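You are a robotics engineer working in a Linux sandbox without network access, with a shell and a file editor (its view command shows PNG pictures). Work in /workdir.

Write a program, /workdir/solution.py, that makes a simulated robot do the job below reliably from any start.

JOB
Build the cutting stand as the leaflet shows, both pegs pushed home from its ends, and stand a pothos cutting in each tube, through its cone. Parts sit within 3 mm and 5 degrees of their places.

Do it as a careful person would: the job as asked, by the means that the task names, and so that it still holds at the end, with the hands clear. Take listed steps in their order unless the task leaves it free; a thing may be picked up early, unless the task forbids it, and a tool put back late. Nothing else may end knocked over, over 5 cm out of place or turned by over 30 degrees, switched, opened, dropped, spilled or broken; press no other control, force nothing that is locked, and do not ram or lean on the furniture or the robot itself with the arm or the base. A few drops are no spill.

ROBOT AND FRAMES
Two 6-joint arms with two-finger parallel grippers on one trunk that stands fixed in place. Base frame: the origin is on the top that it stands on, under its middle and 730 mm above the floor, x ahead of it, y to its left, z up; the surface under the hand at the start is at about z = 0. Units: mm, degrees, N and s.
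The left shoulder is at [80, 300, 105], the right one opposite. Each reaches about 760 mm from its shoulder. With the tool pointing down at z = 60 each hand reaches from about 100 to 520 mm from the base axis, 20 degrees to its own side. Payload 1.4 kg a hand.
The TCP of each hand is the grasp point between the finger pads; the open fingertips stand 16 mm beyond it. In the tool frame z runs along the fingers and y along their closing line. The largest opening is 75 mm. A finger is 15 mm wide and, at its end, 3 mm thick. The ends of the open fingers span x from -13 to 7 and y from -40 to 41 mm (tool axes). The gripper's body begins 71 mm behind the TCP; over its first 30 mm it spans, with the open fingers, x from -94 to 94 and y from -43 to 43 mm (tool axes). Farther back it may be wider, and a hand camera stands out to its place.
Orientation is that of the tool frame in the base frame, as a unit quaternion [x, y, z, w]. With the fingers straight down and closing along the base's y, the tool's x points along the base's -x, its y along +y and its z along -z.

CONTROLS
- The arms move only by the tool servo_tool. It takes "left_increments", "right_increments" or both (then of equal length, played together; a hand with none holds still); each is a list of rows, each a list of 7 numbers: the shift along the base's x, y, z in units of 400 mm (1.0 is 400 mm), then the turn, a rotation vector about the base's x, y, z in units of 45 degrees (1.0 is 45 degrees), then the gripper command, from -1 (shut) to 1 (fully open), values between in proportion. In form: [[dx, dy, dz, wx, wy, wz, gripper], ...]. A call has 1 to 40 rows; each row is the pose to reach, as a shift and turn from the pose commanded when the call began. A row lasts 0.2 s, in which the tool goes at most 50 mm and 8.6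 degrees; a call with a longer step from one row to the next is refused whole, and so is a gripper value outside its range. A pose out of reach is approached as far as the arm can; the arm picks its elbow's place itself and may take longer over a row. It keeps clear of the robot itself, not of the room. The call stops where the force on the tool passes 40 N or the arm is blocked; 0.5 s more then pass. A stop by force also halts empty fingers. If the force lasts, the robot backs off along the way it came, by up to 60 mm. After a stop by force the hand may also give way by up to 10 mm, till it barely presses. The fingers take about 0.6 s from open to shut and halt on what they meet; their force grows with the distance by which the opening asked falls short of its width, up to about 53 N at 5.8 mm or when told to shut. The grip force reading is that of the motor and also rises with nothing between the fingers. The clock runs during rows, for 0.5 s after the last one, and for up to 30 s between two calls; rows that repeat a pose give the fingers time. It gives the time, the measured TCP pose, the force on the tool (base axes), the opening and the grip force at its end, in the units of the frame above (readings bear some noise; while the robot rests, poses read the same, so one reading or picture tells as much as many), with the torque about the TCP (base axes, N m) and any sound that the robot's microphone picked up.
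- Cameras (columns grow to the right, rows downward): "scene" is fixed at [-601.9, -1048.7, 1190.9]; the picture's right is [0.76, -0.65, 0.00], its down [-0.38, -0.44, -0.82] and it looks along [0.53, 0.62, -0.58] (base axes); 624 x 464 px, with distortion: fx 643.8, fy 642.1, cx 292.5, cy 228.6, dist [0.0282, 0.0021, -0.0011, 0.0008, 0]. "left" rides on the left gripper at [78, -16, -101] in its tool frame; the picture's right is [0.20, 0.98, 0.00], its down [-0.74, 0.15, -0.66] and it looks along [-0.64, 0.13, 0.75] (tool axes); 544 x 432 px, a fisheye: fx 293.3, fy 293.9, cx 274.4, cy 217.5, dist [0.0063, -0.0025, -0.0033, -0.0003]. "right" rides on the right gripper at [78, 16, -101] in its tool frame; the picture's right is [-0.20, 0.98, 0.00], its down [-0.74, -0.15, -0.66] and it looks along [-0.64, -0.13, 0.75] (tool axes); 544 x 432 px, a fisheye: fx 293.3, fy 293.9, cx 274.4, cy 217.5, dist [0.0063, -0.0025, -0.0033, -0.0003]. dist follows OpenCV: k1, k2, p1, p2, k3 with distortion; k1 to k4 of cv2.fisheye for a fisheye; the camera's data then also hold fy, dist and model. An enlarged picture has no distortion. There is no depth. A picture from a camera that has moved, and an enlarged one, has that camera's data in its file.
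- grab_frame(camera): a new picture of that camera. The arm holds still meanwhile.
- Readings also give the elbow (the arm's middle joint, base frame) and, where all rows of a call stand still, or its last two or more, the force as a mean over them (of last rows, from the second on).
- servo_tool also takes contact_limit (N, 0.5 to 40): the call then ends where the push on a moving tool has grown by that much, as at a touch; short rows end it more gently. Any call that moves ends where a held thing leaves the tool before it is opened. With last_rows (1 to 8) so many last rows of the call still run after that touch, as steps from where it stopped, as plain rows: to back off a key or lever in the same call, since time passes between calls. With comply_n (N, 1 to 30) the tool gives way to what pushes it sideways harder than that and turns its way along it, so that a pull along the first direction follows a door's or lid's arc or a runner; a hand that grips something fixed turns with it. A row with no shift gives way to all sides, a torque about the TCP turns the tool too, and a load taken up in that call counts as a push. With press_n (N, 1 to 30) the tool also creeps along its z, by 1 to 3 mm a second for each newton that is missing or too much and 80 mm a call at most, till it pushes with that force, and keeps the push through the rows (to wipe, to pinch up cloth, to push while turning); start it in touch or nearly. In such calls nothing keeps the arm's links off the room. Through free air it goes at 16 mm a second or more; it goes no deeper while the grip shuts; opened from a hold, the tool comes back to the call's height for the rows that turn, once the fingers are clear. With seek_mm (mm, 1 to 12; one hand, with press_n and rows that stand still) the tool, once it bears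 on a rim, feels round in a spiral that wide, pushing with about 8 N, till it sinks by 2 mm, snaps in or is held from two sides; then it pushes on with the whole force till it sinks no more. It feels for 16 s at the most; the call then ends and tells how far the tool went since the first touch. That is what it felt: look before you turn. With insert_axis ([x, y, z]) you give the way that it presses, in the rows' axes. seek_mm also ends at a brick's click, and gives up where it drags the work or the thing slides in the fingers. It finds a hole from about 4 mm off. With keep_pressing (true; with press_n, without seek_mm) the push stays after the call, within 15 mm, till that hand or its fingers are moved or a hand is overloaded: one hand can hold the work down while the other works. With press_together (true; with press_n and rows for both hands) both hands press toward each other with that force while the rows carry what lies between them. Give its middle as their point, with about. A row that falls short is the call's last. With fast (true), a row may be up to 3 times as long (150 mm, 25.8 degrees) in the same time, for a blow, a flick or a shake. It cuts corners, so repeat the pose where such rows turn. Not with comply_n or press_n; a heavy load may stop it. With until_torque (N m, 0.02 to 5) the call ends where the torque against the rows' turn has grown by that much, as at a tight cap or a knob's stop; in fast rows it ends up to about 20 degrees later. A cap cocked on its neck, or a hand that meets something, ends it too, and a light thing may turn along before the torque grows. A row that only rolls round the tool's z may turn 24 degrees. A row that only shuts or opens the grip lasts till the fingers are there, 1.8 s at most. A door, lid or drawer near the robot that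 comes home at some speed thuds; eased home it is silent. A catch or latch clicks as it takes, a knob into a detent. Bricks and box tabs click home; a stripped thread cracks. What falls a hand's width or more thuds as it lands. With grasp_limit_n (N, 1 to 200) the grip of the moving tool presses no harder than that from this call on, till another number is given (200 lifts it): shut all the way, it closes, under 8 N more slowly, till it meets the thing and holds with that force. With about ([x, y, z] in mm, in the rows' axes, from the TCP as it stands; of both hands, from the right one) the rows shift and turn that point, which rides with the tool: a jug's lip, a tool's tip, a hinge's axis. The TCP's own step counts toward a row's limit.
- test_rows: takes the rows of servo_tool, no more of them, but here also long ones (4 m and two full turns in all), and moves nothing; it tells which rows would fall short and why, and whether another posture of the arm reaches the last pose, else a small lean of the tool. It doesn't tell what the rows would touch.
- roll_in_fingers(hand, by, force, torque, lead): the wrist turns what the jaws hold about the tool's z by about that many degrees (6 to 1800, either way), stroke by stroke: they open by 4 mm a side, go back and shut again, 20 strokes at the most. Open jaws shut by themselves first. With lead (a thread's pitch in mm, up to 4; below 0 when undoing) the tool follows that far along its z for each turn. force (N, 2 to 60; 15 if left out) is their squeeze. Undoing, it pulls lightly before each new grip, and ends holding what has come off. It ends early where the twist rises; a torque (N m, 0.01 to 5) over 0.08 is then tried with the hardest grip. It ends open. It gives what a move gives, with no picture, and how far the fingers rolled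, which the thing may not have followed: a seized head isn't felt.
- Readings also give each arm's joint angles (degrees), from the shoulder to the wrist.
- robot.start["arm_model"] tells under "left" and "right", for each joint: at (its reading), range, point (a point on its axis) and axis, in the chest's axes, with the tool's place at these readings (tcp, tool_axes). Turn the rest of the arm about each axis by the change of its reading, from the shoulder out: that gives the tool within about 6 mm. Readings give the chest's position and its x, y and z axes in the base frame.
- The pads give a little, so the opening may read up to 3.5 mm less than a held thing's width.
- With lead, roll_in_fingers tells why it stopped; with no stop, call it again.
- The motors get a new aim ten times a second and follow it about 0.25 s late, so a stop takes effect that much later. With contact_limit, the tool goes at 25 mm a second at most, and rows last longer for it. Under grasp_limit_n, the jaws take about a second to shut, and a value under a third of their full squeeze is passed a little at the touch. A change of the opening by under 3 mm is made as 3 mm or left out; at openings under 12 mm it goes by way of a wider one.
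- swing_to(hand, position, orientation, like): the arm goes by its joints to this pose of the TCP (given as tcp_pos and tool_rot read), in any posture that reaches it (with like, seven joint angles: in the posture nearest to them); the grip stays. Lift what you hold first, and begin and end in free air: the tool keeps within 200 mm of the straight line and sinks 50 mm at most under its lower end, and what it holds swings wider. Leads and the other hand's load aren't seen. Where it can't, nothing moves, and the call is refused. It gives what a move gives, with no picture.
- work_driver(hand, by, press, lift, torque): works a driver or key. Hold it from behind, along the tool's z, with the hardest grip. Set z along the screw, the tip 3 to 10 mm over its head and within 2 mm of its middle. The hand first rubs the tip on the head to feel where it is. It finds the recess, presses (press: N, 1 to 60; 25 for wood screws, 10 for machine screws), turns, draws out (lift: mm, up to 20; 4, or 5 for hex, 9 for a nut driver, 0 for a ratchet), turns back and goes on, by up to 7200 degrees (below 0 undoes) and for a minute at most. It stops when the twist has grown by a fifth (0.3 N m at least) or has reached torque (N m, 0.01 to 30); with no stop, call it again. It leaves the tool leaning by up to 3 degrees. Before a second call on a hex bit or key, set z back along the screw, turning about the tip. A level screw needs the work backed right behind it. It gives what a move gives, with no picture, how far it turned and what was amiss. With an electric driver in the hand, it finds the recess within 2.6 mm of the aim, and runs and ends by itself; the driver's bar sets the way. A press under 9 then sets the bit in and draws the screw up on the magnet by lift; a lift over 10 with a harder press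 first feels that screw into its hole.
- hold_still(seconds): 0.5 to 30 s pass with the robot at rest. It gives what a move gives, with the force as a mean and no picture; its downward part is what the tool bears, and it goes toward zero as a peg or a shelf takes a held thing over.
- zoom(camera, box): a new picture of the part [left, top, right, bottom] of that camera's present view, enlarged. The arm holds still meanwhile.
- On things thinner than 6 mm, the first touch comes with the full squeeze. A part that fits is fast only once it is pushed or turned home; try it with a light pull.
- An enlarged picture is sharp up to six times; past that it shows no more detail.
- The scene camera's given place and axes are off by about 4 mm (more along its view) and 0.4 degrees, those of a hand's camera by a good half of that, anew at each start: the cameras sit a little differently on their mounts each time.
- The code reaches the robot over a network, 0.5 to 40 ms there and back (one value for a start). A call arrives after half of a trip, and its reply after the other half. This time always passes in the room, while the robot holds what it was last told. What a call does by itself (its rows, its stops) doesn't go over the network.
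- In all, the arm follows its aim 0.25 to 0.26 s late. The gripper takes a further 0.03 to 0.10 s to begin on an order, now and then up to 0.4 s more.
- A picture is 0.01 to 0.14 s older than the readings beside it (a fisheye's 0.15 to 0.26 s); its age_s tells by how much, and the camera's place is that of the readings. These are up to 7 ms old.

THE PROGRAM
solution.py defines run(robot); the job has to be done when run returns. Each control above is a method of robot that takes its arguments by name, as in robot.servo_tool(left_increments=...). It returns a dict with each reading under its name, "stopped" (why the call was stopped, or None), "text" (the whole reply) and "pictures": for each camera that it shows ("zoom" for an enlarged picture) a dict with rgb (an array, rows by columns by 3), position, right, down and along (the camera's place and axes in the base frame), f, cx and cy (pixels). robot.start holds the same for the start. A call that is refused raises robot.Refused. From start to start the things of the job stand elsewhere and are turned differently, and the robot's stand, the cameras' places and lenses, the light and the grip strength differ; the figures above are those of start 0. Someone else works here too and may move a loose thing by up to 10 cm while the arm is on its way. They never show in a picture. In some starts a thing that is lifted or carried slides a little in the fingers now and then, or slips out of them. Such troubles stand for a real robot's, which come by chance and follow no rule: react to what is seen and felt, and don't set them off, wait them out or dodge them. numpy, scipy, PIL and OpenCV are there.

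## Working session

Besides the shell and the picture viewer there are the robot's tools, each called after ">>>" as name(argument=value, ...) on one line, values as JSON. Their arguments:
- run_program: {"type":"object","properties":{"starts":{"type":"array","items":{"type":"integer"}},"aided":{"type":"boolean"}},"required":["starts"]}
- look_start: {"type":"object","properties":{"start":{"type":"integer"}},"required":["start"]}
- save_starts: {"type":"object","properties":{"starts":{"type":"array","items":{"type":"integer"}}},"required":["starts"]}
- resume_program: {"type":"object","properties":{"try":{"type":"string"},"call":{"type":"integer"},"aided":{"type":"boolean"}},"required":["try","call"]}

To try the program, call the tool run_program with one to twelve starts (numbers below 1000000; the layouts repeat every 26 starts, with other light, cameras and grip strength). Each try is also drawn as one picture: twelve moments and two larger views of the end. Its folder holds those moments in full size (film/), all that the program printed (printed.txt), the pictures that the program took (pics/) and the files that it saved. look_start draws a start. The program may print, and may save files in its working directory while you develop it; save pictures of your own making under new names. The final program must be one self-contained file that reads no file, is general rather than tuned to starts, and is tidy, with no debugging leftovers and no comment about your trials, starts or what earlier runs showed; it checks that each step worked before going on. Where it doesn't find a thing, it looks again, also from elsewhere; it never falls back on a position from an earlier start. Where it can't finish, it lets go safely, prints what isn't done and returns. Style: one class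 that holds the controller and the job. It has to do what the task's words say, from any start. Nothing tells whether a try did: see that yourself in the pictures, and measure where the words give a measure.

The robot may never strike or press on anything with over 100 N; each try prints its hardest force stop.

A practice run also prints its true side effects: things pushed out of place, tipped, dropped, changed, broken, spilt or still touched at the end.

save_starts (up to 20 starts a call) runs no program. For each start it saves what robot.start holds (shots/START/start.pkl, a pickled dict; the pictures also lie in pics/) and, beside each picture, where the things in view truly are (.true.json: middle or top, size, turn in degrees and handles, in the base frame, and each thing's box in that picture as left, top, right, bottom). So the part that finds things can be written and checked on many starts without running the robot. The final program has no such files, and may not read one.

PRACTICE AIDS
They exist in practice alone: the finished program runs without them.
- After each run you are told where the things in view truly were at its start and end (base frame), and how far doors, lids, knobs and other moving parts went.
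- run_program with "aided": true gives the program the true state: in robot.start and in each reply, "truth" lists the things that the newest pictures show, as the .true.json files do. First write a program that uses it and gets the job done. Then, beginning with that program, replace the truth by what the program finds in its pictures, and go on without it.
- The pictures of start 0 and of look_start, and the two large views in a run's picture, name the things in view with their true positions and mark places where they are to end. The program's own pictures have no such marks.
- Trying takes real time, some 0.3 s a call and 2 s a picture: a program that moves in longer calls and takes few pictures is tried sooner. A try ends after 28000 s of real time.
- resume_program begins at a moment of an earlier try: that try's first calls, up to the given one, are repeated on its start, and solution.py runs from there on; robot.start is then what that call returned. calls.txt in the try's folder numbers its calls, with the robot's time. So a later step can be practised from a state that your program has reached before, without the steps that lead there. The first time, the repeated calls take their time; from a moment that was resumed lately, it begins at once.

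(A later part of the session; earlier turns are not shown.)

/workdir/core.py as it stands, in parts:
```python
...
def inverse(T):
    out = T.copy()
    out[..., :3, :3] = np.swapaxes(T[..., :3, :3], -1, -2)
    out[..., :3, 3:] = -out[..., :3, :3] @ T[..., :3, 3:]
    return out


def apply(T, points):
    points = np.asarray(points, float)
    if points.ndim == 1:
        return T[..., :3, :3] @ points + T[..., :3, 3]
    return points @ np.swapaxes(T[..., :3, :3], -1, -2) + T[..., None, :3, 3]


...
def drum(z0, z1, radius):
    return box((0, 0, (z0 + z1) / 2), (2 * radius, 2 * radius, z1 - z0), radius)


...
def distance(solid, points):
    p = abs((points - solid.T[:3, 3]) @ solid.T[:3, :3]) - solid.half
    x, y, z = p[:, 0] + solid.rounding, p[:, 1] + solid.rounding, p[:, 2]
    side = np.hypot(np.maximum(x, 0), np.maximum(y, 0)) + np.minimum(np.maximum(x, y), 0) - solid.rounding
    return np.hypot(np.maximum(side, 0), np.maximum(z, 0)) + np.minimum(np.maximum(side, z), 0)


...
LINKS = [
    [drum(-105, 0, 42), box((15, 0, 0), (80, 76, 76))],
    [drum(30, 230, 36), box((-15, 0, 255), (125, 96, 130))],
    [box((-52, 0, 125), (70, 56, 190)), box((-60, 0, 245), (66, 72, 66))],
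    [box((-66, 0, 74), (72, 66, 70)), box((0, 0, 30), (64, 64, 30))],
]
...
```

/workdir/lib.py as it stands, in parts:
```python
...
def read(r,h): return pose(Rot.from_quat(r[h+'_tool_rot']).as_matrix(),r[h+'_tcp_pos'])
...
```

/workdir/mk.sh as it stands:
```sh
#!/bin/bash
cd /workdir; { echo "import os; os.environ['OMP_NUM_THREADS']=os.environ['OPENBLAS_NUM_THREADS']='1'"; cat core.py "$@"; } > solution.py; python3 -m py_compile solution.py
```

```bash
cd /workdir; cat core.py
```

```text
"""Builds the cutting stand of the leaflet and stands a pothos cutting in each tube.

Lengths are in mm, angles in degrees, poses are 4 x 4 matrices in the base frame.
"""
from types import SimpleNamespace as Record

import cv2
import numpy as np
from scipy.spatial.transform import Rotation

# ---------------------------------------------------------------- poses


def shift(x=0.0, y=0.0, z=0.0):
    x, y, z = np.broadcast_arrays(x, y, z)
    T = np.tile(np.eye(4), x.shape + (1, 1))
    T[..., 0, 3], T[..., 1, 3], T[..., 2, 3] = x, y, z
    return T


def turn(axis, angle):
    a = np.radians(angle)
    i, j = {'x': (1, 2), 'y': (2, 0), 'z': (0, 1)}[axis]
    T = np.tile(np.eye(4), np.shape(a) + (1, 1))
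    T[..., i, i] = T[..., j, j] = np.cos(a)
    T[..., j, i] = np.sin(a)
    T[..., i, j] = -np.sin(a)
    return T


def flat(x, y, yaw=0.0):
    return shift(x, y) @ turn('z', yaw)


def yaw_of(T):
    return np.degrees(np.arctan2(T[..., 1, 0], T[..., 0, 0]))


def inverse(T):
    out = T.copy()
    out[..., :3, :3] = np.swapaxes(T[..., :3, :3], -1, -2)
    out[..., :3, 3:] = -out[..., :3, :3] @ T[..., :3, 3:]
    return out


def apply(T, points):
    points = np.asarray(points, float)
    if points.ndim == 1:
        return T[..., :3, :3] @ points + T[..., :3, 3]
    return points @ np.swapaxes(T[..., :3, :3], -1, -2) + T[..., None, :3, 3]


def twist(d):
    """The pose for a shift and a rotation vector."""
    d = np.asarray(d, float)
    T = shift(d[..., 0], d[..., 1], d[..., 2])
    T[..., :3, :3] = Rotation.from_rotvec(np.radians(d[..., 3:])).as_matrix()
    return T


def untwist(T):
    return np.concatenate([T[..., :3, 3], np.degrees(Rotation.from_matrix(T[..., :3, :3]).as_rotvec())], -1)


def axes(x, y, z, origin=(0, 0, 0)):
    u, _, v = np.linalg.svd(np.array([x, y, z], float).T)
    T = shift(*origin)
    T[:3, :3] = u @ v
    return T


def norm(v):
    return np.linalg.norm(v, axis=-1)


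def unit(v):
    return v / np.maximum(norm(v), 1e-9)[..., None]


def grid(*ranges):
    return np.stack(np.meshgrid(*ranges, indexing='ij'), -1).reshape(-1, len(ranges))


def span(limit, step):
    return np.arange(-int(limit / step), int(limit / step) + 1) * float(step)


# ---------------------------------------------------------------- solids


def box(centre, size, rounding=0.0):
    """A box whose upright edges may be rounded, as far as a cylinder."""
    return Record(T=shift(*centre), half=np.array(size, float) / 2, rounding=rounding)


def drum(z0, z1, radius):
    return box((0, 0, (z0 + z1) / 2), (2 * radius, 2 * radius, z1 - z0), radius)


def rod(a, b, radius):
    a, b = np.array(a, float), np.array(b, float)
    z = unit(b - a)
    x = unit(np.cross(z, np.eye(3)[np.argmin(abs(z))]))
    return moved([drum(0, norm(b - a), radius)], axes(x, np.cross(z, x), z, a))[0]


def moved(solids, T, grow=0.0):
    return [Record(T=T @ s.T, half=s.half + grow, rounding=max(s.rounding + grow, 0) if s.rounding else 0) for s in solids]


def corners(solids):
    return np.vstack([apply(s.T, grid((-1, 1), (-1, 1), (-1, 1)) * s.half) for s in solids])


def distance(solid, points):
    p = abs((points - solid.T[:3, 3]) @ solid.T[:3, :3]) - solid.half
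    x, y, z = p[:, 0] + solid.rounding, p[:, 1] + solid.rounding, p[:, 2]
    side = np.hypot(np.maximum(x, 0), np.maximum(y, 0)) + np.minimum(np.maximum(x, y), 0) - solid.rounding
    return np.hypot(np.maximum(side, 0), np.maximum(z, 0)) + np.minimum(np.maximum(side, z), 0)


def balls(solids, step, margin=0.0):
    """Spheres (x, y, z, radius) that fill solids."""
    out = []
    for s in solids:
        r = min(s.half.min(), step)
        p = grid(*[np.linspace(r - h, h - r, int(np.ceil(2 * (h - r) / (1.5 * step) - 1e-6)) + 1) for h in s.half])
        if s.rounding > r:
            core = np.clip(p[:, :2], s.rounding - s.half[:2], s.half[:2] - s.rounding)
            p[:, :2] = core + unit(p[:, :2] - core) * np.minimum(norm(p[:, :2] - core), s.rounding - r)[:, None]
        out.append(np.c_[apply(s.T, p), np.full(len(p), r + margin)])
    return np.vstack(out)


def hidden(eye, points, solids):
    """Which of the points lie behind or in one of the solids, seen from the eye."""
    out = np.zeros(len(points), bool)
    for s in solids:
        e = (eye - s.T[:3, 3]) @ s.T[:3, :3]
        d = (points - eye) @ s.T[:3, :3] + 1e-9
        a, b = (-s.half - e) / d, (s.half - e) / d
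        near, far = np.minimum(a, b).max(1), np.maximum(a, b).min(1)
        if s.rounding >= s.half[:2].max():
            dd, de = (d[:, :2] ** 2).sum(1), d[:, :2] @ e[:2]
            root = np.sqrt(np.maximum(de ** 2 - dd * (e[:2] @ e[:2] - s.rounding ** 2), 0))
            near, far = np.maximum(near, (-de - root) / dd), np.minimum(far, (root - de) / dd)
        out |= (near < far) & (near < 1) & (far > 0)
    return out


# ---------------------------------------------------------------- the arms

SIDE = {'left': 1, 'right': -1}
OTHER = {'left': 'right', 'right': 'left'}
LOW = np.array([-148, -88, 2, -88, -88, -118.0])
HIGH = np.array([148, 118, 175, 88, 88, 118.0])
FULL_OPENING = 75.0
FINGER = np.array([(16, -8), (8, -15), (-6, -29), (-20, -44), (-32, -59), (-48, -95), (-60, -95)], float)
LINKS = [
    [drum(-105, 0, 42), box((15, 0, 0), (80, 76, 76))],
    [drum(30, 230, 36), box((-15, 0, 255), (125, 96, 130))],
    [box((-52, 0, 125), (70, 56, 190)), box((-60, 0, 245), (66, 72, 66))],
    [box((-66, 0, 74), (72, 66, 70)), box((0, 0, 30), (64, 64, 30))],
]
POLE = [drum(0, 45, 54), rod((0, 0, 40), (-8, 0, 110), 36), rod((0, 0, 90), (-130, 0, 800), 26)]

# What calibration finds for an arm: joint zeros, the camera on its mount, the foot, sag per N m, play.
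ZEROS, MOUNT, FOOT, SAG, PLAY = slice(0, 6), slice(6, 12), slice(12, 18), slice(18, 22), 22
ERROR_MEAN = np.r_[np.zeros(18), 0.1, 0.1, 0.4, 0.3, 0.16]
ERROR_SPREAD = np.r_[1, 1, 1, 1.5, 1.5, 4, 2.5, 2.5, 2.5, 0.25, 0.25, 0.25, 0.7, 0.7, 0.7, 0.6, 0.6, 1e-3, 0.06, 0.1, 0.2, 0.3, 0.04]


def frames(foot, a):
    """The frames of the turret, upper arm, forearm, wrist and tool for joint angles a."""
    turret = foot @ shift(z=105) @ turn('z', a[..., 0])
    upper = turret @ shift(x=20) @ turn('y', a[..., 1])
    fore = upper @ shift(z=264) @ turn('y', a[..., 2])
    wrist = fore @ shift(-60, 0, 245) @ turn('y', a[..., 3])
    tool = wrist @ shift(z=74) @ turn('x', a[..., 4]) @ turn('z', a[..., 5]) @ shift(44, 0, 166.3)
    return turret, upper, fore, wrist, tool


def joints_for(foot, T):
    """The joint angles for tool poses; not a number beyond reach."""
    T = inverse(foot) @ T
    w = apply(T, (-44, 0, -166.3))
    yaw = np.degrees(np.arctan2(w[..., 1], w[..., 0]))
    M = turn('z', -yaw) @ T
    pitch = np.arctan2(M[..., 0, 2], M[..., 2, 2]) % (2 * np.pi)
    out, up = norm(w[..., :2]) - 20 - 74 * np.sin(pitch), w[..., 2] - 105 - 74 * np.cos(pitch)
    fore = np.hypot(245, 60)
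    cosine = (out ** 2 + up ** 2 - 264 ** 2 - fore ** 2) / (2 * 264 * fore)
    bend = np.arccos(np.where(abs(cosine) <= 1, cosine, np.nan))
    shoulder = np.arctan2(out, up) - np.arctan2(fore * np.sin(bend), 264 + fore * np.cos(bend))
    elbow = bend + np.arctan2(60, 245)
    return np.degrees(np.stack([np.radians(yaw), shoulder, elbow, pitch - shoulder - elbow,
                                -np.arcsin(np.clip(M[..., 1, 2], -1, 1)), np.arctan2(M[..., 1, 0], M[..., 1, 1])], -1))


def gravity_torques(a, payload=0.0):
    """N m on the shoulder, the elbow and the two wrist joints."""
    _, upper, fore, wrist, tool = frames(np.eye(4), a)
    masses = [(1.24, apply(upper, (0, 0, 132))), (0.85, apply(fore, (-30, 0, 122))), (0.46, apply(wrist, (-50, 0, 64))),
              (0.55, apply(tool, (-40, 0, -90))), (payload, tool[..., :3, 3])]
    hinges = [(f[..., :3, 3], f[..., :3, 1]) for f in (upper, fore, wrist)] + [(apply(wrist, (0, 0, 74)), wrist[..., :3, 0])]
    return np.stack([sum(0.00981 * m * ((c - p)[..., 0] * axis[..., 1] - (c - p)[..., 1] * axis[..., 0]) for m, c in masses[j:])
                     for j, (p, axis) in enumerate(hinges)], -1)


def joint_errors(errors, a, payload=0.0):
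    """How far the links stand from what the motors read, without the play."""
    out = np.zeros(np.shape(a)) + errors[ZEROS]
    out[..., 1:5] += errors[SAG] * gravity_torques(a, payload)
    return out


def finger_thickness(z):
    return 3 + 0.35 * (16 - z)


def hand_solids(hand, opening, camera=True):
    out = [box((-43, 0, -73), (104, 88, 26)), moved([drum(-197, -85, 30)], shift(x=-44))[0], box((-85, 0, -98), (22, 34, 26))]
    for side in (-1, 1):
        out.append(box((-43, side * (opening / 2 + 14), -60), (104, 30, 24)))
        for (z0, _), (z1, back) in zip(FINGER[:-2], FINGER[1:-1]):
            t = finger_thickness(z1)
            out.append(box(((back + 7) / 2, side * (opening + t) / 2, (z0 + z1) / 2), (7 - back, t, z0 - z1)))
    if camera:
        out += [box((83, -17 * SIDE[hand], -107), (30, 30, 30)), rod((-20, 0, -120), (80, -16 * SIDE[hand], -108), 7)]
    return out


def hand_balls(hand, opening):
    solids = hand_solids(hand, opening)
    out = [balls(solids[:3] + solids[-2:], 16, 4), balls([solids[3], solids[9]], 13, 2)]
    for z in (16, 10, 3, -5, -14, -24, -35, -47):
        back = np.interp(-z, -FINGER[:, 0], FINGER[:, 1])
        x = np.linspace(back, 7, int((7 - back) / 14) + 2)
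        y = opening / 2 + finger_thickness(z)
        out.append(grid(x, (-y, -opening / 2, opening / 2, y), (z,), (0,)))
    return np.vstack(out)


LINK_BALLS = [balls(link, 36, 9) for link in LINKS]

# ---------------------------------------------------------------- shapes
# A shape has sharp edges (points with tangents), round walls (z0, r0, z1, r1) and solids.


def line(a, b, trim=0.8):
    a, b = np.array(a, float), np.array(b, float)
    s = np.arange(trim, norm(b - a) - trim + 1e-6, 0.7)
    return np.c_[a + s[:, None] * unit(b - a), np.tile(unit(b - a), (len(s), 1))]


def loop(points, trim=0.8):
    return np.vstack([line(a, b, trim) for a, b in zip(points, points[1:] + points[:1])])


def rectangle(x, y, z, length, width, trim=0.8):
    return loop([(x + i * length / 2, y + j * width / 2, z) for i, j in ((-1, -1), (1, -1), (1, 1), (-1, 1))], trim)


def circle(x, y, z, radius):
    t = np.linspace(0, 2 * np.pi, int(9 * radius), endpoint=False)
    return np.c_[x + radius * np.cos(t), y + radius * np.sin(t), z + 0 * t, -np.sin(t), np.cos(t), 0 * t]


def shape(edges, solids, walls=()):
    return Record(edges=np.vstack(edges), solids=solids, walls=walls)


MORTISES = (-172, 172)
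HOLES = (-108, -36, 36, 108)
SLOT_Y = -35

SHAPES = {
    'board': shape([rectangle(0, 0, 24, 399.9, 96, 5), rectangle(0, SLOT_Y, 24, 70.8, 5.7)]
                   + [rectangle(x, 0, 24, 14.55, 30.55) for x in MORTISES] + [circle(x, 0, 24, 15.6) for x in HOLES],
                   [box((0, 0, 12), (400, 96, 24))]),
    'rail': shape([rectangle(0, 0, 15, 399.9, 53.85, 5)]
                  + [rectangle(x, 0, 15, 14.95, 30.95) for x in MORTISES] + [circle(x, 0, 15, 15.9) for x in HOLES],
                  [box((0, 0, 7.5), (400, 54, 15))]),
}

# ---------------------------------------------------------------- pictures


def camera_pose(picture):
    return axes(picture['right'], picture['down'], picture['along'], picture['position'])


def lens_pixels(lens, X):
    """Where points of a camera's frame fall in its plain picture."""
    k = lens['dist']
    if lens['model'] == 'fisheye':
        angle = np.arctan2(norm(X[..., :2]), X[..., 2])
        xy = unit(X[..., :2]) * (angle * (1 + k[0] * angle ** 2 + k[1] * angle ** 4))[..., None]
    else:
        xy = X[..., :2] / np.maximum(X[..., 2:], 1)
        xy = xy * (1 + k[0] * (xy ** 2).sum(-1, keepdims=True))
    return xy * lens['f'] + (lens['cx'], lens['cy'])


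def make_view(picture, C, blockers):
    rgb = picture['rgb']
    return Record(rgb=rgb, image=cv2.GaussianBlur(rgb.astype(np.float32), (0, 0), 0.8), f=picture['f'], C=C,
                  centre=np.array([picture['cx'], picture['cy']]), size=np.array(rgb.shape[1::-1]), blockers=blockers)


def pixels(view, X):
    return X[..., :2] / np.maximum(X[..., 2:], 1e-2) * view.f + view.centre


def sample(image, uv):
    u = uv.reshape(len(uv), -1, 2).astype(np.float32)
    out = cv2.remap(image, u, None, cv2.INTER_LINEAR, borderMode=cv2.BORDER_REPLICATE)
    return out.reshape(uv.shape[:-1] + image.shape[2:])


def outline(form, eye):
    """A shape's edges with the sides of its round walls, for an eye in the shape's frame."""
    out = [form.edges]
    for z0, r0, z1, r1 in form.walls:
        cosine = (r0 + (r1 - r0) * (eye[2] - z0) / (z1 - z0)) / max(norm(eye[:2]), 1e-6)
        if abs(cosine) < 0.95:
            for a in np.arctan2(eye[1], eye[0]) + np.arccos(cosine) * np.array([-1, 1]):
                out.append(line((r0 * np.cos(a), r0 * np.sin(a), z0), (r1 * np.cos(a), r1 * np.sin(a), z1)))
    return np.vstack(out)


def visible_edges(view, form, T, blockers=(), gap=5):
    """Points on the visible edges, their pixels and normals, and how a move of the shape shifts them."""
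    M = inverse(view.C) @ T
    edges = outline(form, inverse(M)[:3, 3])
    X = apply(M, edges[:, :3])
    uv = pixels(view, X)
    tangent = pixels(view, X + 0.1 * edges[:, 3:] @ M[:3, :3].T) - uv
    inside = (X[:, 2] > 15) & (uv > 4).all(1) & (uv < view.size - 5).all(1)
    count = np.floor(np.cumsum(7 * norm(tangent) * inside) / gap)
    i = np.flatnonzero(inside & (np.diff(count, prepend=-1) > 0))
    i = i[~hidden(view.C[:3, 3], apply(T, edges[i, :3]), moved(form.solids, T, -0.2) + list(blockers) + view.blockers)]
    points, X, normal = edges[i, :3], X[i], unit(tangent[i])[:, ::-1] * (1, -1)
    slope = view.f / X[:, 2:] * np.c_[normal, -(normal * X[:, :2]).sum(1) / X[:, 2]] @ M[:3, :3]
    return points, uv[i], normal, np.c_[slope, np.radians(np.cross(points, slope))]


def nearest_edges(view, uv, normal, reach):
    """How far along each normal the picture has an edge, and how clear it is."""
    steps = np.arange(-reach - 2, reach + 3)
    along = normal[:, ::-1] * (1, -1)
    colour = sample(view.image, uv[:, None, None] + steps[:, None, None] * normal[:, None, None]
                    + np.array([-2, 0, 2])[:, None] * along[:, None, None]).mean(2)
    slope = (colour[:, 2:] - colour[:, :-2]) / 2
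    strength = np.sqrt(slope.mean(2) ** 2 + 2 * (slope[..., 0] - slope[..., 2]) ** 2) / (colour.mean((1, 2))[:, None] + 12)
    a, b, c = strength[:, :-2], strength[:, 1:-1], strength[:, 2:]
    steps = steps[2:-2]
    merit = np.where((b >= a) & (b > c) & (b > 0.012), np.minimum(b, 0.06) ** 0.5 * np.exp(-(steps / (0.8 * reach)) ** 2), 0)
    best = np.arange(len(uv)), merit.argmax(1)
    a, b, c = a[best], b[best], c[best]
    return steps[best[1]] + 0.5 * (a - c) / np.minimum(a - 2 * b + c, -1e-9), np.where(merit[best] > 0, np.minimum(b / 0.03, 1), 0)


def fit(views, form, T, spread, blockers=(), reaches=(9, 6, 4, 3, 2, 2)):
    """Moves a shape until its edges lie on those of the pictures; spread holds it near its first pose."""
< truncated lines 366-495 >
...ng):
        holder = [h for h in SIDE if self.arms[h].held is thing]
        return moved(SHAPES[thing.kind].solids, self.tool(holder[0]) @ self.arms[holder[0]].grip if holder else thing.T)

    def obstacles(self, hand, without=(), other_arm=True):
        out = self.room + self.unknown
        for thing in self.things:
            if thing is not self.arms[hand].held and not any(thing is t for t in without):
                out = out + self.solids_of(thing)
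        return out + moved(self.arm_solids(OTHER[hand])[:None if other_arm else 2], np.eye(4), 8)

    def load_balls(self, kind, grip):
        return balls(moved(SHAPES[kind].solids, grip), 9)

    def clearance(self, hand, a, obstacles, opening=None, load=None, far=40.0):
        """For each posture, the least gap between the arm with its load and the table, the obstacles or itself."""
        arm = self.arms[hand]
        links = frames(arm.foot, a)
        tip = hand_balls(hand, arm.opening if opening is None else opening)
        tip = tip if load is None else np.vstack([tip, load])
        bodies = LINK_BALLS[1:] + [tip]
        points = np.concatenate([apply(T, b[:, :3]) for T, b in zip(links[1:], bodies)], 1)
        radii = np.concatenate([b[:, 3] for b in bodies])
        gaps = np.minimum(points[..., 2] - radii, far)
        for T, link in zip(links[:3], LINKS):
            local = apply(inverse(T) @ links[-1], tip[:, :3]).reshape(-1, 3)
            gap = np.min([distance(s, local) for s in link], 0).reshape(len(a), -1) - tip[:, 3] - 6
            gaps[:, -len(tip):] = np.minimum(gaps[:, -len(tip):], gap)
        gaps, points, radii = gaps.ravel(), points.reshape(-1, 3), np.tile(radii, len(a))
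        x, y, z = np.ascontiguousarray(points.T)
        reach = radii + far
        for s in obstacles:
            (cx, cy, cz), (ex, ey, ez) = s.T[:3, 3], abs(s.T[:3, :3]) @ s.half
            i = np.flatnonzero(abs(y - cy) < ey + reach)
            i = i[(abs(z[i] - cz) < ez + reach[i]) & (abs(x[i] - cx) < ex + reach[i])]
            if len(i):
                gaps[i] = np.minimum(gaps[i], distance(s, points[i]) - radii[i])
        return gaps.reshape(len(a), -1).min(1)

    def travel_of(self, hand, a):
        """The length of each step of a chain of postures, at the part of the hand that goes farthest."""
        marks = apply(self.tool(hand, a), [(0, 0, 16), (90, 0, -105), (-95, 0, -170)])
        return norm(np.diff(marks, axis=0)).max(1)

    def between(self, hand, a, b, step=14):
        length = self.travel_of(hand, np.linspace(a, b, 6)).sum()
        return np.linspace(a, b, int(length / step) + 2)

    def find_way(self, hand, goal):
        """Postures to pass on the way to the goal, clear of everything known; None if there is no way."""
        arm, start = self.arms[hand], self.joints(hand)
        obstacles = self.obstacles(hand)
        load = self.load_balls(arm.held.kind, arm.grip) if arm.held else None
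        ends = self.clearance(hand, np.array([start, goal]), obstacles, load=load)

        def free(route, margin):
            a = np.vstack([self.between(hand, p, q) for p, q in zip(route, route[1:])])
            gone = np.r_[0, np.cumsum(self.travel_of(hand, a))]
            need = np.minimum(margin, np.minimum(ends[0] - 1 + 0.15 * gone, ends[1] - 1 + 0.15 * (gone[-1] - gone)))
            return all((self.clearance(hand, a[k::3], obstacles, load=load) >= need[k::3]).all() for k in range(min(3, len(a))))

        def drawn_in(a, share):
            return a + share * (np.array([a[0], -15, 68, 68, 0, a[5]]) - a)

        for margin in (25, 12):
            routes = [[start, goal]]
            routes += [[start, drawn_in((start + goal) / 2, s), goal] for s in (0.3, 0.6, 1)]
            routes += [[start, drawn_in(start, s), drawn_in(goal, t), goal] for s, t in ((0.3, 0.3), (0.6, 0.6), (1, 0.4), (0.4, 1), (1, 1))]
            for _ in range(25):
                vias = [drawn_in(a, self.rng.uniform(0.2, 1)) + self.rng.normal(size=6) * (12, 10, 10, 15, 20, 30) for a in (start, goal)]
                routes.append([start] + [np.clip(v, LOW + (8, 8, 35, 8, 8, 8), HIGH - 8) for v in vias] + [goal])
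            for route in routes:
                if free(route, margin):
                    return route
        return None

    # ------------------------------------------------------------ moving

    def command(self, hand, aims, touching=False, **options):
        """Sends one call. The aims are motor angles; arm.spring is how far the last aim leads the motors."""
        arm = self.arms[hand]
        before, start = arm.read, arm.read + arm.spring
        poses = frames(arm.nominal, np.vstack([start, aims]))[-1]
        rows = np.c_[(poses[1:, :3, 3] - poses[0, :3, 3]) / 400, untwist(poses[1:] @ inverse(poses[0]))[:, 3:] / 45,
                     np.full(len(aims), 2 * arm.asked / FULL_OPENING - 1)]
        self.take_reply(self.robot.servo_tool(**{hand + '_increments': rows.tolist()}, **options))
        arm.spring = aims[-1] - arm.read
        if not touching:
            went = abs(arm.read - before) > 0.2
            bound = np.where(went & (abs(arm.spring) > 0.6 * arm.friction), 1.0, 1.6) * arm.friction
            arm.spring = np.clip(arm.spring, -bound, bound)

    def take_reply(self, reply):
        self.reply = reply
        for hand, arm in self.arms.items():
            before, arm.read = arm.read, self.read_joints(hand)
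            arm.play = np.clip(arm.play - (arm.read[0] - before[0]) / arm.errors[PLAY], -1, 1)
            arm.opening = reply[hand + '_grip_width']

    def motor_angles(self, hand, a):
        return a - joint_errors(self.arms[hand].errors, a, self.payload(hand))

    def follow(self, hand, postures, speed=190.0):
        """Goes through a chain of postures in free air, easing in and out, with the aims ahead by the friction."""
        arm = self.arms[hand]
        postures = np.vstack([self.joints(hand), postures])
        turns = norm(untwist(inverse(self.tool(hand, postures[:-1])) @ self.tool(hand, postures[1:]))[:, 3:])
        clock = np.r_[0, np.cumsum(np.maximum(self.travel_of(hand, postures) / speed, turns / 26) + 1e-6)]
        count = int(clock[-1] / 0.2) + 3
        pace = np.minimum(np.minimum(np.arange(1, count + 1), np.arange(count, 0, -1)), 3)
        times = np.r_[0, np.cumsum(pace)] / pace.sum() * clock[-1]
        a = self.motor_angles(hand, np.array([np.interp(times, clock, column) for column in postures.T]).T)
        lead, aims = arm.spring, []
        for last, now in zip(a, a[1:]):
            lead = np.clip(lead + 3 * (now - last), -arm.friction, arm.friction)
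            aims.append(np.clip(now + lead, LOW + 0.5, HIGH - 0.5))
        for k in range(0, count, 40):
            self.command(hand, np.array(aims[k:k + 40]))
            if self.reply['stopped']:
                return False
        return True

    def go(self, hand, goal):
        route = self.find_way(hand, goal)
        if route is None:
            return False
        legs = [self.between(hand, p, q)[1:] for p, q in zip(route, route[1:])]
        return self.follow(hand, np.vstack(legs))

    def rising(self, hand, a, height):
        """Postures that take the TCP straight up, the hand leaning outward only as far as the joints ask."""
        T, out, lean = self.tool(hand, a), [a], 0.0
        sideways = turn('z', a[0])
        for z in np.arange(10, height + 9.9, 10):
            leans = lean + np.arange(0, 9)
            poses = shift(*T[:3, 3]) @ shift(z=z) @ sideways @ turn('y', -leans) @ inverse(sideways) @ shift(*-T[:3, 3]) @ T
            options = self.solve(hand, poses)
            fine = np.flatnonzero(self.slack(hand, options) >= min(5, self.slack(hand, a) - 0.5))
            if not len(fine):
                break
            lean = leans[fine[0]]
            out.append(options[fine[0]])
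        return np.array(out)

    def park(self, hand):
        return self.go(hand, np.array([25.0 * SIDE[hand], -25, 78, 72, 0, 0]))

    # ------------------------------------------------------------ looking

    def look(self, camera, points=None, pad=10, frame=None):
        """An enlarged picture that holds the points."""
        lens = self.lenses[camera]
        size = np.array(lens['rgb'].shape[1::-1])
        if frame is None:
            uv = lens_pixels(lens, apply(inverse(self.scene_pose if camera == 'scene' else self.camera(camera)), points))
            low, high = np.clip(uv.min(0) - pad, 0, size - 60), np.clip(uv.max(0) + pad, 60, size)
            grow = np.maximum(90 - (high - low), 0) / 2
            frame = np.r_[np.maximum(low - grow, 0), np.minimum(high + grow, size)]
        reply = self.robot.zoom(camera=camera, box=[int(v) for v in frame])
        blockers = [s for hand in SIDE for s in moved(self.arm_solids(hand, hand != camera), np.eye(4), 1 if hand == camera else 5)]
        return make_view(reply['pictures']['zoom'], self.scene_pose if camera == 'scene' else self.camera(camera), blockers + POLE)

    def in_sight(self, hand, a, points, blockers=()):
        """For each posture, which of the points the hand's camera would see."""
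        arm, lens = self.arms[hand], self.lenses[hand]
        tool, C = self.tool(hand, a), self.camera(hand, a)
        uv = lens_pixels(lens, apply(inverse(C), points))
        seen = (uv > 15).all(-1) & (uv < np.array(lens['rgb'].shape[1::-1]) - 15).all(-1)
        local = apply(inverse(tool), points).reshape(-1, 3)
        seen &= ~hidden(arm.mount[:3, 3], local, hand_solids(hand, arm.opening, False)).reshape(seen.shape)
        for k in np.flatnonzero(seen.any(1)) if blockers else ():
            seen[k] &= ~hidden(C[k, :3, 3], points, blockers)
        return seen

    # ------------------------------------------------------------ calibration

    def board_in_camera(self, hand, errors, read, play, board):
        arm = self.arms[hand]
        a = read + joint_errors(errors, read) + np.eye(6)[0] * play[..., None] * errors[PLAY]
        return inverse(frames(arm.nominal @ twist(errors[FOOT]), a)[-1] @ arm.mount @ twist(errors[MOUNT])) @ board

    def calibration_postures(self, hand, board, count):
        """Postures with the board in sight that together tell the most about the arm's errors."""
        arm = self.arms[hand]
        toward = np.degrees(np.arctan2(*(board - arm.nominal)[1::-1, 3]))
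        a = self.rng.uniform((toward - 65, -35, 30, -30, -70, -105), (toward + 65, 65, 135, 80, 70, 105), (6000, 6))
        a = a[(self.tool(hand, a)[:, 2, 3] > 140) & (self.tool(hand, a)[:, 0, 3] > 60)]
        marks = apply(board, grid(span(200, 100), (-48, 48), (24,)))
        a = a[self.in_sight(hand, a, marks).mean(1) > 0.75][:400]
        a = a[self.clearance(hand, a, self.obstacles(hand)) > 30]
        seen = self.board_in_camera(hand, arm.errors, a, np.zeros(len(a)), board)
        J = np.stack([untwist(inverse(seen) @ self.board_in_camera(hand, arm.errors + d, a, np.zeros(len(a)), board))
                      for d in np.diag(ERROR_SPREAD) * 0.01], -1) * 100
        J /= np.array([0.4, 0.4, 0.6, 0.3, 0.1, 0.1])[:, None] * (0.3 + norm(seen[:, :3, 3]) / 400)[:, None, None]
        chosen, known = [], np.eye(len(ERROR_SPREAD))
        for _ in range(min(count, len(a))):
            gain = np.linalg.slogdet(np.eye(6) + J @ np.linalg.inv(known) @ np.swapaxes(J, 1, 2))[1]
            gain[chosen] = -9
            chosen.append(gain.argmax())
            known = known + J[chosen[-1]].T @ J[chosen[-1]]
        return list(a[chosen])

    def sight_board(self, hand, board, doubt):
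        """Measures the board from where the hand's camera is, whose aim may be off by doubt degrees."""
        arm, form = self.arms[hand], SHAPES['board']
        view = self.look(hand, apply(board, corners(form.solids)), 10 + 4 * doubt)
        turns = grid(*[span(doubt, max(doubt / 8, 0.5))] * 3)
        poses = view.C @ twist(np.c_[0 * turns, turns]) @ inverse(view.C) @ board
        found = best_fit([view], form, poses, match(view, form, board, poses, 6), (9, 9, 9, 3, 3, 3))
        if found.share < 0.7 or found.count < 80:
            return None
        doubts = np.linalg.inv(found.information / 0.5 ** 2 + 1e-4 * np.eye(6)) + np.diag([0.2, 0.2, 0.2, 0.25, 0.04, 0.04]) ** 2
        return Record(hand=hand, read=arm.read, play=arm.play, seen=inverse(view.C) @ found.T,
                      weight=np.linalg.cholesky(np.linalg.inv(doubts)).T)

    def adjust(self, sightings, guess):
        """Finds both arms' errors and the board's place from all sightings of the board."""
        n = len(ERROR_MEAN)
        spread = np.r_[ERROR_SPREAD, ERROR_SPREAD, 12, 12, 2]
        mean = np.r_[ERROR_MEAN, ERROR_MEAN, guess[:2, 3], yaw_of(guess)]
        groups = [(k, hand, {key: np.array([getattr(s, key) for s in sightings if s.hand == hand]) for key in ('read', 'play', 'seen', 'weight')})
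                  for k, hand in enumerate(SIDE) if any(s.hand == hand for s in sightings)]

        def misses(x):
            return np.concatenate([(g['weight'] @ untwist(inverse(g['seen']) @ self.board_in_camera(
                hand, x[k * n:k * n + n], g['read'], g['play'], flat(*x[-3:])))[..., None])[..., 0] for k, hand, g in groups])

        x = mean.copy()
        for scale in (100, 12, 5, 4):
            miss = misses(x)
            J = np.stack([(misses(x + d) - miss).ravel() for d in np.diag(spread) * 0.01], -1) * 100
            weight = np.repeat(1 / (1 + (norm(miss) / scale) ** 2), 6)
            x += spread * np.linalg.solve(J.T @ (J * weight[:, None]) + np.eye(len(x)), -J.T @ (weight * miss.ravel()) - (x - mean) / spread)
        for k, arm in enumerate(self.arms.values()):
            arm.errors = x[k * n:k * n + n]
            arm.foot = arm.nominal @ twist(arm.errors[FOOT])
        return flat(*x[-3:]), norm(misses(x))

    def calibrate(self, guess):
        sightings, board = [], guess
        for hand in SIDE:
            postures, mine = self.calibration_postures(hand, board, 12), 0
            while postures:
                here = self.joints(hand)
                if not self.go(hand, postures.pop(int(np.argmin([abs(a - here).max() for a in postures])))):
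                    continue
                self.take_reply(self.robot.hold_still(seconds=0.5))
                sighting = self.sight_board(hand, board, 7 if mine < 3 else 3)
                if sighting:
                    sightings.append(sighting)
                    mine += 1
                    if mine in (3, 6):
                        board, _ = self.adjust(sightings, guess)
            if mine < 5:
                raise Unfinished(f'the {hand} camera could not find the base board')
            self.park(hand)
        self.sightings = sightings
        return self.adjust(sightings, guess)

    def raise_hands(self):
        for hand in SIDE:
            self.follow(hand, self.rising(hand, self.joints(hand), 130)[1:], 100)
        for hand in SIDE:
            self.park(hand)
```

```bash
cd /workdir; sed -n 360,500p core.py; cat dev_collect.py; cat tmp/t.py
```

```text
    a, b, c = a[best], b[best], c[best]
    return steps[best[1]] + 0.5 * (a - c) / np.minimum(a - 2 * b + c, -1e-9), np.where(merit[best] > 0, np.minimum(b / 0.03, 1), 0)


def fit(views, form, T, spread, blockers=(), reaches=(9, 6, 4, 3, 2, 2)):
    """Moves a shape until its edges lie on those of the pictures; spread holds it near its first pose."""
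    first, prior = T, np.diag(1 / np.array(spread, float) ** 2)
    result = Record(T=T, share=0.0, count=0, information=np.zeros((6, 6)))
    for reach in reaches:
        rows = []
        for view in views:
            _, uv, normal, J = visible_edges(view, form, T, blockers)
            if len(uv):
                rows.append(np.c_[J, np.transpose(nearest_edges(view, uv, normal, reach))])
        if not rows:
            return result
        rows = np.vstack(rows)
        J, offset, clear = rows[:, :6], rows[:, 6], rows[:, 7]
        strayed, step = untwist(inverse(first) @ T), np.zeros(6)
        for scale in (0.6, 0.36, 0.24, 0.18):
            weight = clear / (1 + ((offset - J @ step) / max(scale * reach, 0.4)) ** 2) ** 2
            information = J.T @ (J * weight[:, None])
            step = np.linalg.solve(information + prior, J.T @ (weight * offset) - prior @ strayed)
        T = T @ twist(step)
    good = (abs(offset - J @ step) < 1) & (clear > 0)
    return Record(T=T, share=good.mean(), count=int(good.sum()), information=information)


def edge_maps(view, tolerance):
    """For each of eight directions, how well an edge of that direction shows near each pixel."""
    logs = np.log(cv2.GaussianBlur(view.image, (0, 0), 0.7) + 12)
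    channels = [logs.mean(2), 2 * (logs[..., 0] - logs[..., 2])]
    slopes = [(cv2.Sobel(c, -1, 1, 0) / 8, cv2.Sobel(c, -1, 0, 1) / 8) for c in channels]
    size = 2 * int(tolerance / 2) + 1
    maps = []
    for a in np.arange(8) * np.pi / 8:
        c, s = float(np.cos(a)), float(np.sin(a))
        m = cv2.magnitude(*[x * c + y * s for x, y in slopes]) - 1.5 * cv2.magnitude(*[y * c - x * s for x, y in slopes])
        m = cv2.GaussianBlur(cv2.dilate(np.clip((m - 0.005) / 0.03, 0, 1), np.ones((size, size))), (0, 0), tolerance / 2)
        maps.append(m - 0.7 * cv2.blur(m, (8 * size + 1, 8 * size + 1)))
    return np.array(maps)


def match(view, form, T, poses, tolerance, blockers=()):
    """How well the edges of a shape, as seen at T, suit the picture at each of the poses."""
    points, _, normal, _ = visible_edges(view, form, T, blockers)
    if not len(points):
        return np.zeros(len(poses))
    pick = slice(None, None, len(points) // 120 + 1)
    direction = np.round(np.arctan2(normal[pick, 1], normal[pick, 0]) / np.pi * 8).astype(int) % 8
    uv = np.round(pixels(view, apply(inverse(view.C) @ poses, points[pick]))).astype(int)
    inside = (uv >= 0).all(2) & (uv < view.size).all(2)
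    uv = np.clip(uv, 0, view.size - 1)
    return (edge_maps(view, tolerance)[direction, uv[..., 1], uv[..., 0]] * inside).mean(1)


def best_fit(views, form, poses, scores, spread, blockers=(), tries=3):
    """Fits a shape from the best few of the poses that differ from each other."""
    results, scores = [], scores.copy()
    marks = apply(poses, corners(form.solids)[::3])
    for _ in range(tries):
        i = scores.argmax()
        results.append(fit(views, form, poses[i], spread, blockers))
        if results[-1].share > 0.85:
            break
        scores[norm(marks - marks[i]).max(1) < 4] = -9
    return max(results, key=lambda r: r.share)


#CLASS
class Unfinished(Exception):
    pass


class Builder:
    def __init__(self, robot):
        self.robot = robot
        self.reply = robot.start
        self.rng = np.random.default_rng(0)
        self.lenses = robot.start['pictures']
        self.arms = {}
        for hand, side in SIDE.items():
            arm = self.arms[hand] = Record(
                nominal=shift(60, 300 * side), errors=ERROR_MEAN.copy(), friction=np.array([0.6, 0.9, 1.0, 0.8, 0.8, 0.4]),
                spring=np.zeros(6), play=0.0, opening=FULL_OPENING, asked=FULL_OPENING, held=None, grip=None, read=None)
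            arm.foot = arm.nominal
            arm.read = self.read_joints(hand)
            arm.mount = inverse(frames(arm.nominal, arm.read)[-1]) @ camera_pose(self.lenses[hand])
        self.scene_pose = camera_pose(self.lenses['scene'])
        self.things = []
        self.unknown = [box((400, 0, 55), (1200, 2400, 110)),
                        moved([box((150, 0, 150), (300, 2400, 300))], shift(x=425) @ turn('y', 30))[0]]
        self.room = POLE + [box((925, 0, 400), (400, 3000, 800))]

    # ------------------------------------------------------------ where the arms are

    def read_joints(self, hand):
        """The motors' angles, sharpened by the finer reading of the TCP."""
        q, side, foot = self.reply[hand + '_joint angles'], -SIDE[hand], self.arms[hand].nominal
        a = np.array([side * q[0], q[1], q[3], q[4], side * (q[5] - 90), side * q[6]])
        places = frames(foot, a + 0.01 * np.eye(7, 6, -1))[-1][:, :3, 3]
        J = (places[1:] - places[0]).T / 0.01
        return a + np.linalg.solve(J.T @ J + 2 * np.eye(6), J.T @ (self.reply[hand + '_tcp_pos'] - places[0]))

    def joints(self, hand):
        """The true angles of the links."""
        arm = self.arms[hand]
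        return arm.read + joint_errors(arm.errors, arm.read, self.payload(hand)) + np.eye(6)[0] * arm.play * arm.errors[PLAY]

    def payload(self, hand):
        held = self.arms[hand].held
        return 0.2 if held and held.kind == 'rail' else 0.0

    def tool(self, hand, a=None):
        return frames(self.arms[hand].foot, self.joints(hand) if a is None else a)[-1]

    def camera(self, hand, a=None):
        arm = self.arms[hand]
        return self.tool(hand, a) @ arm.mount @ twist(arm.errors[MOUNT])

    def solve(self, hand, T):
        return joints_for(self.arms[hand].foot, T)

    def slack(self, hand, a):
        """Degrees left to the nearest joint limit or to the stretched arm; negative beyond reach."""
        a = a - self.arms[hand].errors[ZEROS]
        return np.nan_to_num(np.minimum(np.minimum(a - LOW, HIGH - a).min(-1), (a[..., 2] - 22) / 2), nan=-99)

    def arm_solids(self, hand, camera=True):
        links = frames(self.arms[hand].foot, self.joints(hand))
        bodies = LINKS + [hand_solids(hand, self.arms[hand].opening, camera)]
        return [s for body, T in zip(bodies, links) for s in moved(body, T)]

    # ------------------------------------------------------------ keeping clear

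    def solids_of(self, thing):
        holder = [h for h in SIDE if self.arms[h].held is thing]
        return moved(SHAPES[thing.kind].solids, self.tool(holder[0]) @ self.arms[holder[0]].grip if holder else thing.T)

    def obstacles(self, hand, without=(), other_arm=True):
        out = self.room + self.unknown

import pickle, time, json, os
def run(robot):
    b=Builder(robot);t0=time.time();c0=time.process_time();log=open('log.txt','w')
    th={t['name']:t for t in robot.start['truth']};t=th['walnut base board'];B=flat(*t['centre'][:2],t['yaw'])
    views=[]
    def keep(tag,v): views.append((tag,{k:x for k,x in v.__dict__.items() if k!='image'}))
    b.raise_hands()
    keep('scene',b.look('scene',frame=[0,0,624,464]))
    for y in(-550,-180,180,550):
        for x in(220,560): keep('scene',b.look('scene',grid((x-190,x+190),(y-210,y+210),(0,100)),0))
    board,miss=b.calibrate(B)
    print(time.time()-t0,time.process_time()-c0,board[:2,3],yaw_of(board),t['centre'],t['yaw'],miss.round(1),file=log)
    for h in SIDE:
        print(h,b.arms[h].errors.round(2).tolist(),file=log)
        for a0 in(-100,-65,-30,5,40,75,110):
            if b.go(h,np.array([a0*SIDE[h],-12,88,80,0,0.])):
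                b.take_reply(robot.hold_still(seconds=0.5));keep(h,b.look(h,frame=[90,0,454,220]))
        for a0 in(50,25,0,-25,-50):
            if b.go(h,np.array([a0*SIDE[h],22,42,78,0,0.])):
                b.take_reply(robot.hold_still(seconds=0.5));keep(h,b.look(h,frame=[90,0,454,220]))
        b.park(h)
    print(time.time()-t0,time.process_time()-c0,file=log)
    pickle.dump(dict(views=views,board=board,arms=b.arms,sightings=b.sightings,truth=robot.start['truth']),open('data.pkl','wb'))
import sys,pickle,time;sys.path.insert(0,'/workdir')
from core import *
np.set_printoptions(precision=1,suppress=True,linewidth=150)
class R: start=pickle.load(open('shots/3/start.pkl','rb'))
b=Builder(R);t=time.time()
for h in SIDE:
    r=b.rising(h,b.joints(h),130);print(r[-1],len(r),b.clearance(h,r,b.obstacles(h)));b.arms[h].read=np.array([25.0 * SIDE[h], -25, 78, 72, 0, 0])
for h in SIDE:
    P=np.array(b.calibration_postures(h,flat(425,-265,-89),12));print(P,time.time()-t)
    print([len(b.find_way(h,p) or []) for p in P],time.time()-t)
    A=np.array([[a0*SIDE[h],-12,88,80,0,0.] for a0 in(-100,-65,-30,5,40,75,110)]+[[a0*SIDE[h],22,42,78,0,0.] for a0 in(50,25,0,-25,-50)]);print(b.clearance(h,A,b.obstacles(h)),b.camera(h,A)[[3,9],:3,3])
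print(len(hand_balls('left',75)),[len(x) for x in LINK_BALLS])
```

```bash
cd /workdir; python3 - <<'E'
s=open('core.py').read()
s=s.replace("""            local = apply(inverse(T) @ links[-1], tip[:, :3]).reshape(-1, 3)
            gap = np.min([distance(s, local) for s in link], 0).reshape(len(a), -1) - tip[:, 3] - 6
            gaps[:, -len(tip):] = np.minimum(gaps[:, -len(tip):], gap)
""","""            local = apply(inverse(T) @ links[-1], tip[:, :3]).reshape(-1, 3)
            gap = np.min([distance(s, local) for s in link], 0).reshape(len(a), -1) - tip[:, 3] - 6
            gap[:, (tip[:, 2] < -90) & (tip[:, 0] < 0) & (link is LINKS[2])] = far
            gaps[:, -len(tip):] = np.minimum(gaps[:, -len(tip):], gap)
""")
open('core.py','w').write(s)
E
OMP_NUM_THREADS=1 python3 tmp/t.py
```

```text
[-0.5  9.1 65.8 82.1  0.4 -0.6] 14 [-7.2  3.  10.5 11.2 11.9 12.5 13.  13.5 13.9 14.2 14.5 14.8 15.  15.2]
[-55.7 -10.7  86.6  82.4   0.9 -55.3] 14 [-5.9  4.1 14.1 15.9 15.9 16.  16.  15.9 15.8 15.6 15.5 15.2 15.  14.8]
[] 0.13611888885498047
[] 0.1361708641052246
[-23.6  14.6  14.6  14.6  14.6  14.6  14.6  11.2  11.2  11.2  11.2  11.2] [[193.9 295.1 302.8]
 [362.1 283.5 325.1]]
[] 0.24251341819763184
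[] 0.24259042739868164
[-23.6  14.6  14.6  14.6  14.6  14.6  14.6  11.2  11.2  11.2  11.2  11.2] [[ 195.  -295.3  302.5]
 [ 363.3 -283.5  325.1]]
259 [16, 16, 10, 8]
```

```bash
cd /workdir; python3 - <<'E'
s=open('core.py').read()
s=s.replace("    [drum(30, 230, 36), box","    [drum(55, 230, 36), box")
open('core.py','w').write(s)
E
OMP_NUM_THREADS=1 python3 tmp/t.py
```

```text
[-0.5  9.1 65.8 82.1  0.4 -0.6] 14 [-7.2  3.  13.  22.7 32.5 36.2 36.9 37.5 38.1 38.6 39.  39.3 39.6 39.9]
[-55.7 -10.7  86.6  82.4   0.9 -55.3] 14 [-5.9  4.1 14.1 24.1 33.6 40.  40.  40.  40.  40.  40.  39.9 39.6 39.4]
[[-66.   17.8  86.7  24.5 -19.2  71.2]
 [-27.9  27.2  72.1  16.5  43.1 -96.2]
 [-80.5  -1.2 120.2 -15.4 -30.5 -59.5]
 [-20.9 -24.4  43.3  65.8 -33.8 102.7]
 [-35.5  14.4  87.   60.8  50.4  71.6]
 [  0.7  15.3  79.6 -26.   64.5  81.5]
 [-22.9 -21.2 114.1  71.   23.5 -50.3]
 [-78.2 -28.4  44.4  78.   -6.8 -57. ]
 [-57.9  16.  109.1 -21.4  26.6 -62.3]
 [-78.5  -8.6 129.4 -29.9 -41.9 101.6]
 [  1.6 -24.6  96.9  77.4  54.7  15.6]
 [-66.9  18.6  70.2  48.3 -22.6 -42.8]] 0.1252126693725586
[2, 2, 2, 2, 2, 2, 2, 2, 2, 2, 2, 2] 0.2780733108520508
[-23.6  39.   39.   39.   39.   39.   39.   34.4  34.4  34.4  34.4  34.4] [[193.9 295.1 302.8]
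 [362.1 283.5 325.1]]
[[ 22.5   7.7  76.5  59.8  17.6  64.7]
 [-17.7   7.7  76.2  64.2 -27.1 -93.3]
 [ 41.9  -7.6 101.3  76.5  47.7 -94.9]
 [-18.8 -22.3 113.3  75.4 -24.4  17.9]
 [ 17.6   0.  102.2  53.4  49.7 -52.5]
 [ 44.1  -3.   48.1  76.   -3.5  86.4]
 [ 40.2  10.8  82.   74.1  34.1  47.6]
 [ -0.4 -16.4 108.2  57.4 -54.7  23.2]
 [ 68.3   3.   81.5  79.6  48.5 -96. ]
 [ 21.3 -25.  109.1  53.7  41.7 -44.5]
 [ 38.8 -25.  113.3  77.9   9.7 -25.1]
 [-21.5   6.6  53.9  70.7 -47.8  77.1]] 0.37647175788879395
[2, 2, 2, 2, 2, 2, 2, 2, 2, 2, 2, 2] 0.5120272636413574
[-23.6  39.   39.   39.   39.   39.   39.   34.4  34.4  34.4  34.4  34.4] [[ 195.  -295.3  302.5]
 [ 363.3 -283.5  325.1]]
259 [16, 15, 10, 8]
```

```bash
cd /workdir; sed -i 's/for a0 in(-100,-65,-30,5,40,75,110)/for a0 in(-75,-40,-5,30,65,100)/' dev_collect.py; ./mk.sh dev_collect.py
```

```text
(no output)
```

>>> run_program(starts=[0,3], aided=true)

```text
start 0: the program ran to its end; ended at 223 s after 155 calls; force stops 0; side effects: none; picture: runs/008_start0/film.png
truly, at the start (base frame, mm): walnut base board middle [387.0, 103.0, 12.0], turned -91.0 degrees; walnut rail middle [271.0, 47.0, 8.0], turned -86.0 degrees; walnut upright middle [466.0, -173.0, 64.0], turned -93.0 degrees; locking peg middle [325.0, 622.0, 9.0], turned -31.0 degrees; walnut upright middle [463.0, -233.0, 64.0], turned -93.0 degrees; locking peg middle [163.0, -138.0, 9.0], turned -9.0 degrees; brass name plate middle [458.0, -308.0, 28.0], turned -93.0 degrees; glass tube middle [525.0, 515.0, 53.0], turned -152.0 degrees; ceramic cone middle [418.0, -428.0, 15.0], turned 131.0 degrees; pothos cutting middle [373.0, 608.0, 15.0], turned 110.0 degrees; glass tube middle [378.0, 390.0, 53.0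], turned 134.0 degrees; ceramic cone middle [146.0, 23.0, 15.0], turned 122.0 degrees; pothos cutting middle [525.0, 642.0, 15.0], turned -130.0 degrees; glass tube middle [185.0, 305.0, 53.0], turned -123.0 degrees; ceramic cone middle [294.0, -330.0, 15.0], turned -31.0 degrees; pothos cutting middle [176.0, 461.0, 15.0], turned 21.0 degrees
truly, at the end (base frame, mm): walnut base board middle [387.0, 103.0, 12.0], turned -91.0 degrees; walnut rail middle [271.0, 47.0, 8.0], turned -86.0 degrees; walnut upright middle [466.0, -173.0, 64.0], turned -93.0 degrees; locking peg middle [325.0, 622.0, 9.0], turned -31.0 degrees; walnut upright middle [463.0, -233.0, 64.0], turned -93.0 degrees; brass name plate middle [458.0, -308.0, 28.0], turned -93.0 degrees; glass tube middle [525.0, 515.0, 53.0], turned -152.0 degrees; ceramic cone middle [418.0, -428.0, 15.0], turned 131.0 degrees; pothos cutting middle [373.0, 608.0, 15.0], turned 110.0 degrees; glass tube middle [378.0, 390.0, 53.0], turned 134.0 degrees; pothos cutting middle [525.0, 642.0, 15.0], turned -130.0 degrees; glass tube middle [185.0, 305.0, 53.0], turned -123.0 degrees; ceramic cone middle [294.0, -330.0, 15.0], turned -31.0 degrees; pothos cutting middle [176.0, 461.0, 15.0], turned 21.0 degrees; glass tube middle [256.0, 314.0, 53.0], turned -16.0 degrees; ceramic cone middle [594.0, -183.0, 15.0], turned 146.0 degrees

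start 3: the program ran to its end; ended at 226 s after 155 calls; force stops 0; side effects: none; picture: runs/008_start3/film.png
truly, at the start (base frame, mm): walnut base board middle [425.0, -265.0, 12.0], turned -89.0 degrees; walnut rail middle [209.0, -411.0, 8.0], turned -100.0 degrees; walnut upright middle [489.0, -562.0, 64.0], turned -88.0 degrees; locking peg middle [259.0, 26.0, 9.0], turned -10.0 degrees; walnut upright middle [491.0, -622.0, 64.0], turned -88.0 degrees; locking peg middle [416.0, -638.0, 9.0], turned 59.0 degrees; brass name plate middle [494.0, -697.0, 28.0], turned -88.0 degrees; glass tube middle [124.0, -47.0, 53.0], turned 30.0 degrees; ceramic cone middle [352.0, -555.0, 15.0], turned -50.0 degrees; pothos cutting middle [192.0, 123.0, 20.0], turned 88.0 degrees; glass tube middle [420.0, 243.0, 53.0], turned 63.0 degrees; ceramic cone middle [676.0, -554.0, 15.0], turned 21.0 degrees; pothos cutting middle [417.0, 91.0, 15.0], turned 131.0 degrees; glass tube middle [187.0, -125.0, 53.0], turned 84.0 degrees; ceramic cone middle [329.0, -758.0, 15.0], turned -130.0 degrees; pothos cutting middle [284.0, -65.0, 20.0], turned 162.0 degrees
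truly, at the end (base frame, mm): walnut base board middle [425.0, -265.0, 12.0], turned -89.0 degrees; walnut rail middle [209.0, -411.0, 8.0], turned -100.0 degrees; walnut upright middle [489.0, -562.0, 64.0], turned -88.0 degrees; locking peg middle [259.0, 26.0, 9.0], turned -10.0 degrees; walnut upright middle [491.0, -622.0, 64.0], turned -88.0 degrees; locking peg middle [416.0, -638.0, 9.0], turned 59.0 degrees; brass name plate middle [494.0, -697.0, 28.0], turned -88.0 degrees; glass tube middle [124.0, -47.0, 53.0], turned 30.0 degrees; ceramic cone middle [352.0, -555.0, 15.0], turned -50.0 degrees; pothos cutting middle [192.0, 123.0, 20.0], turned 88.0 degrees; glass tube middle [420.0, 243.0, 53.0], turned 63.0 degrees; ceramic cone middle [676.0, -554.0, 15.0], turned 21.0 degrees; pothos cutting middle [417.0, 91.0, 15.0], turned 131.0 degrees; glass tube middle [187.0, -125.0, 53.0], turned 84.0 degrees; ceramic cone middle [329.0, -758.0, 15.0], turned -130.0 degrees; pothos cutting middle [284.0, -65.0, 20.0], turned 162.0 degrees
```

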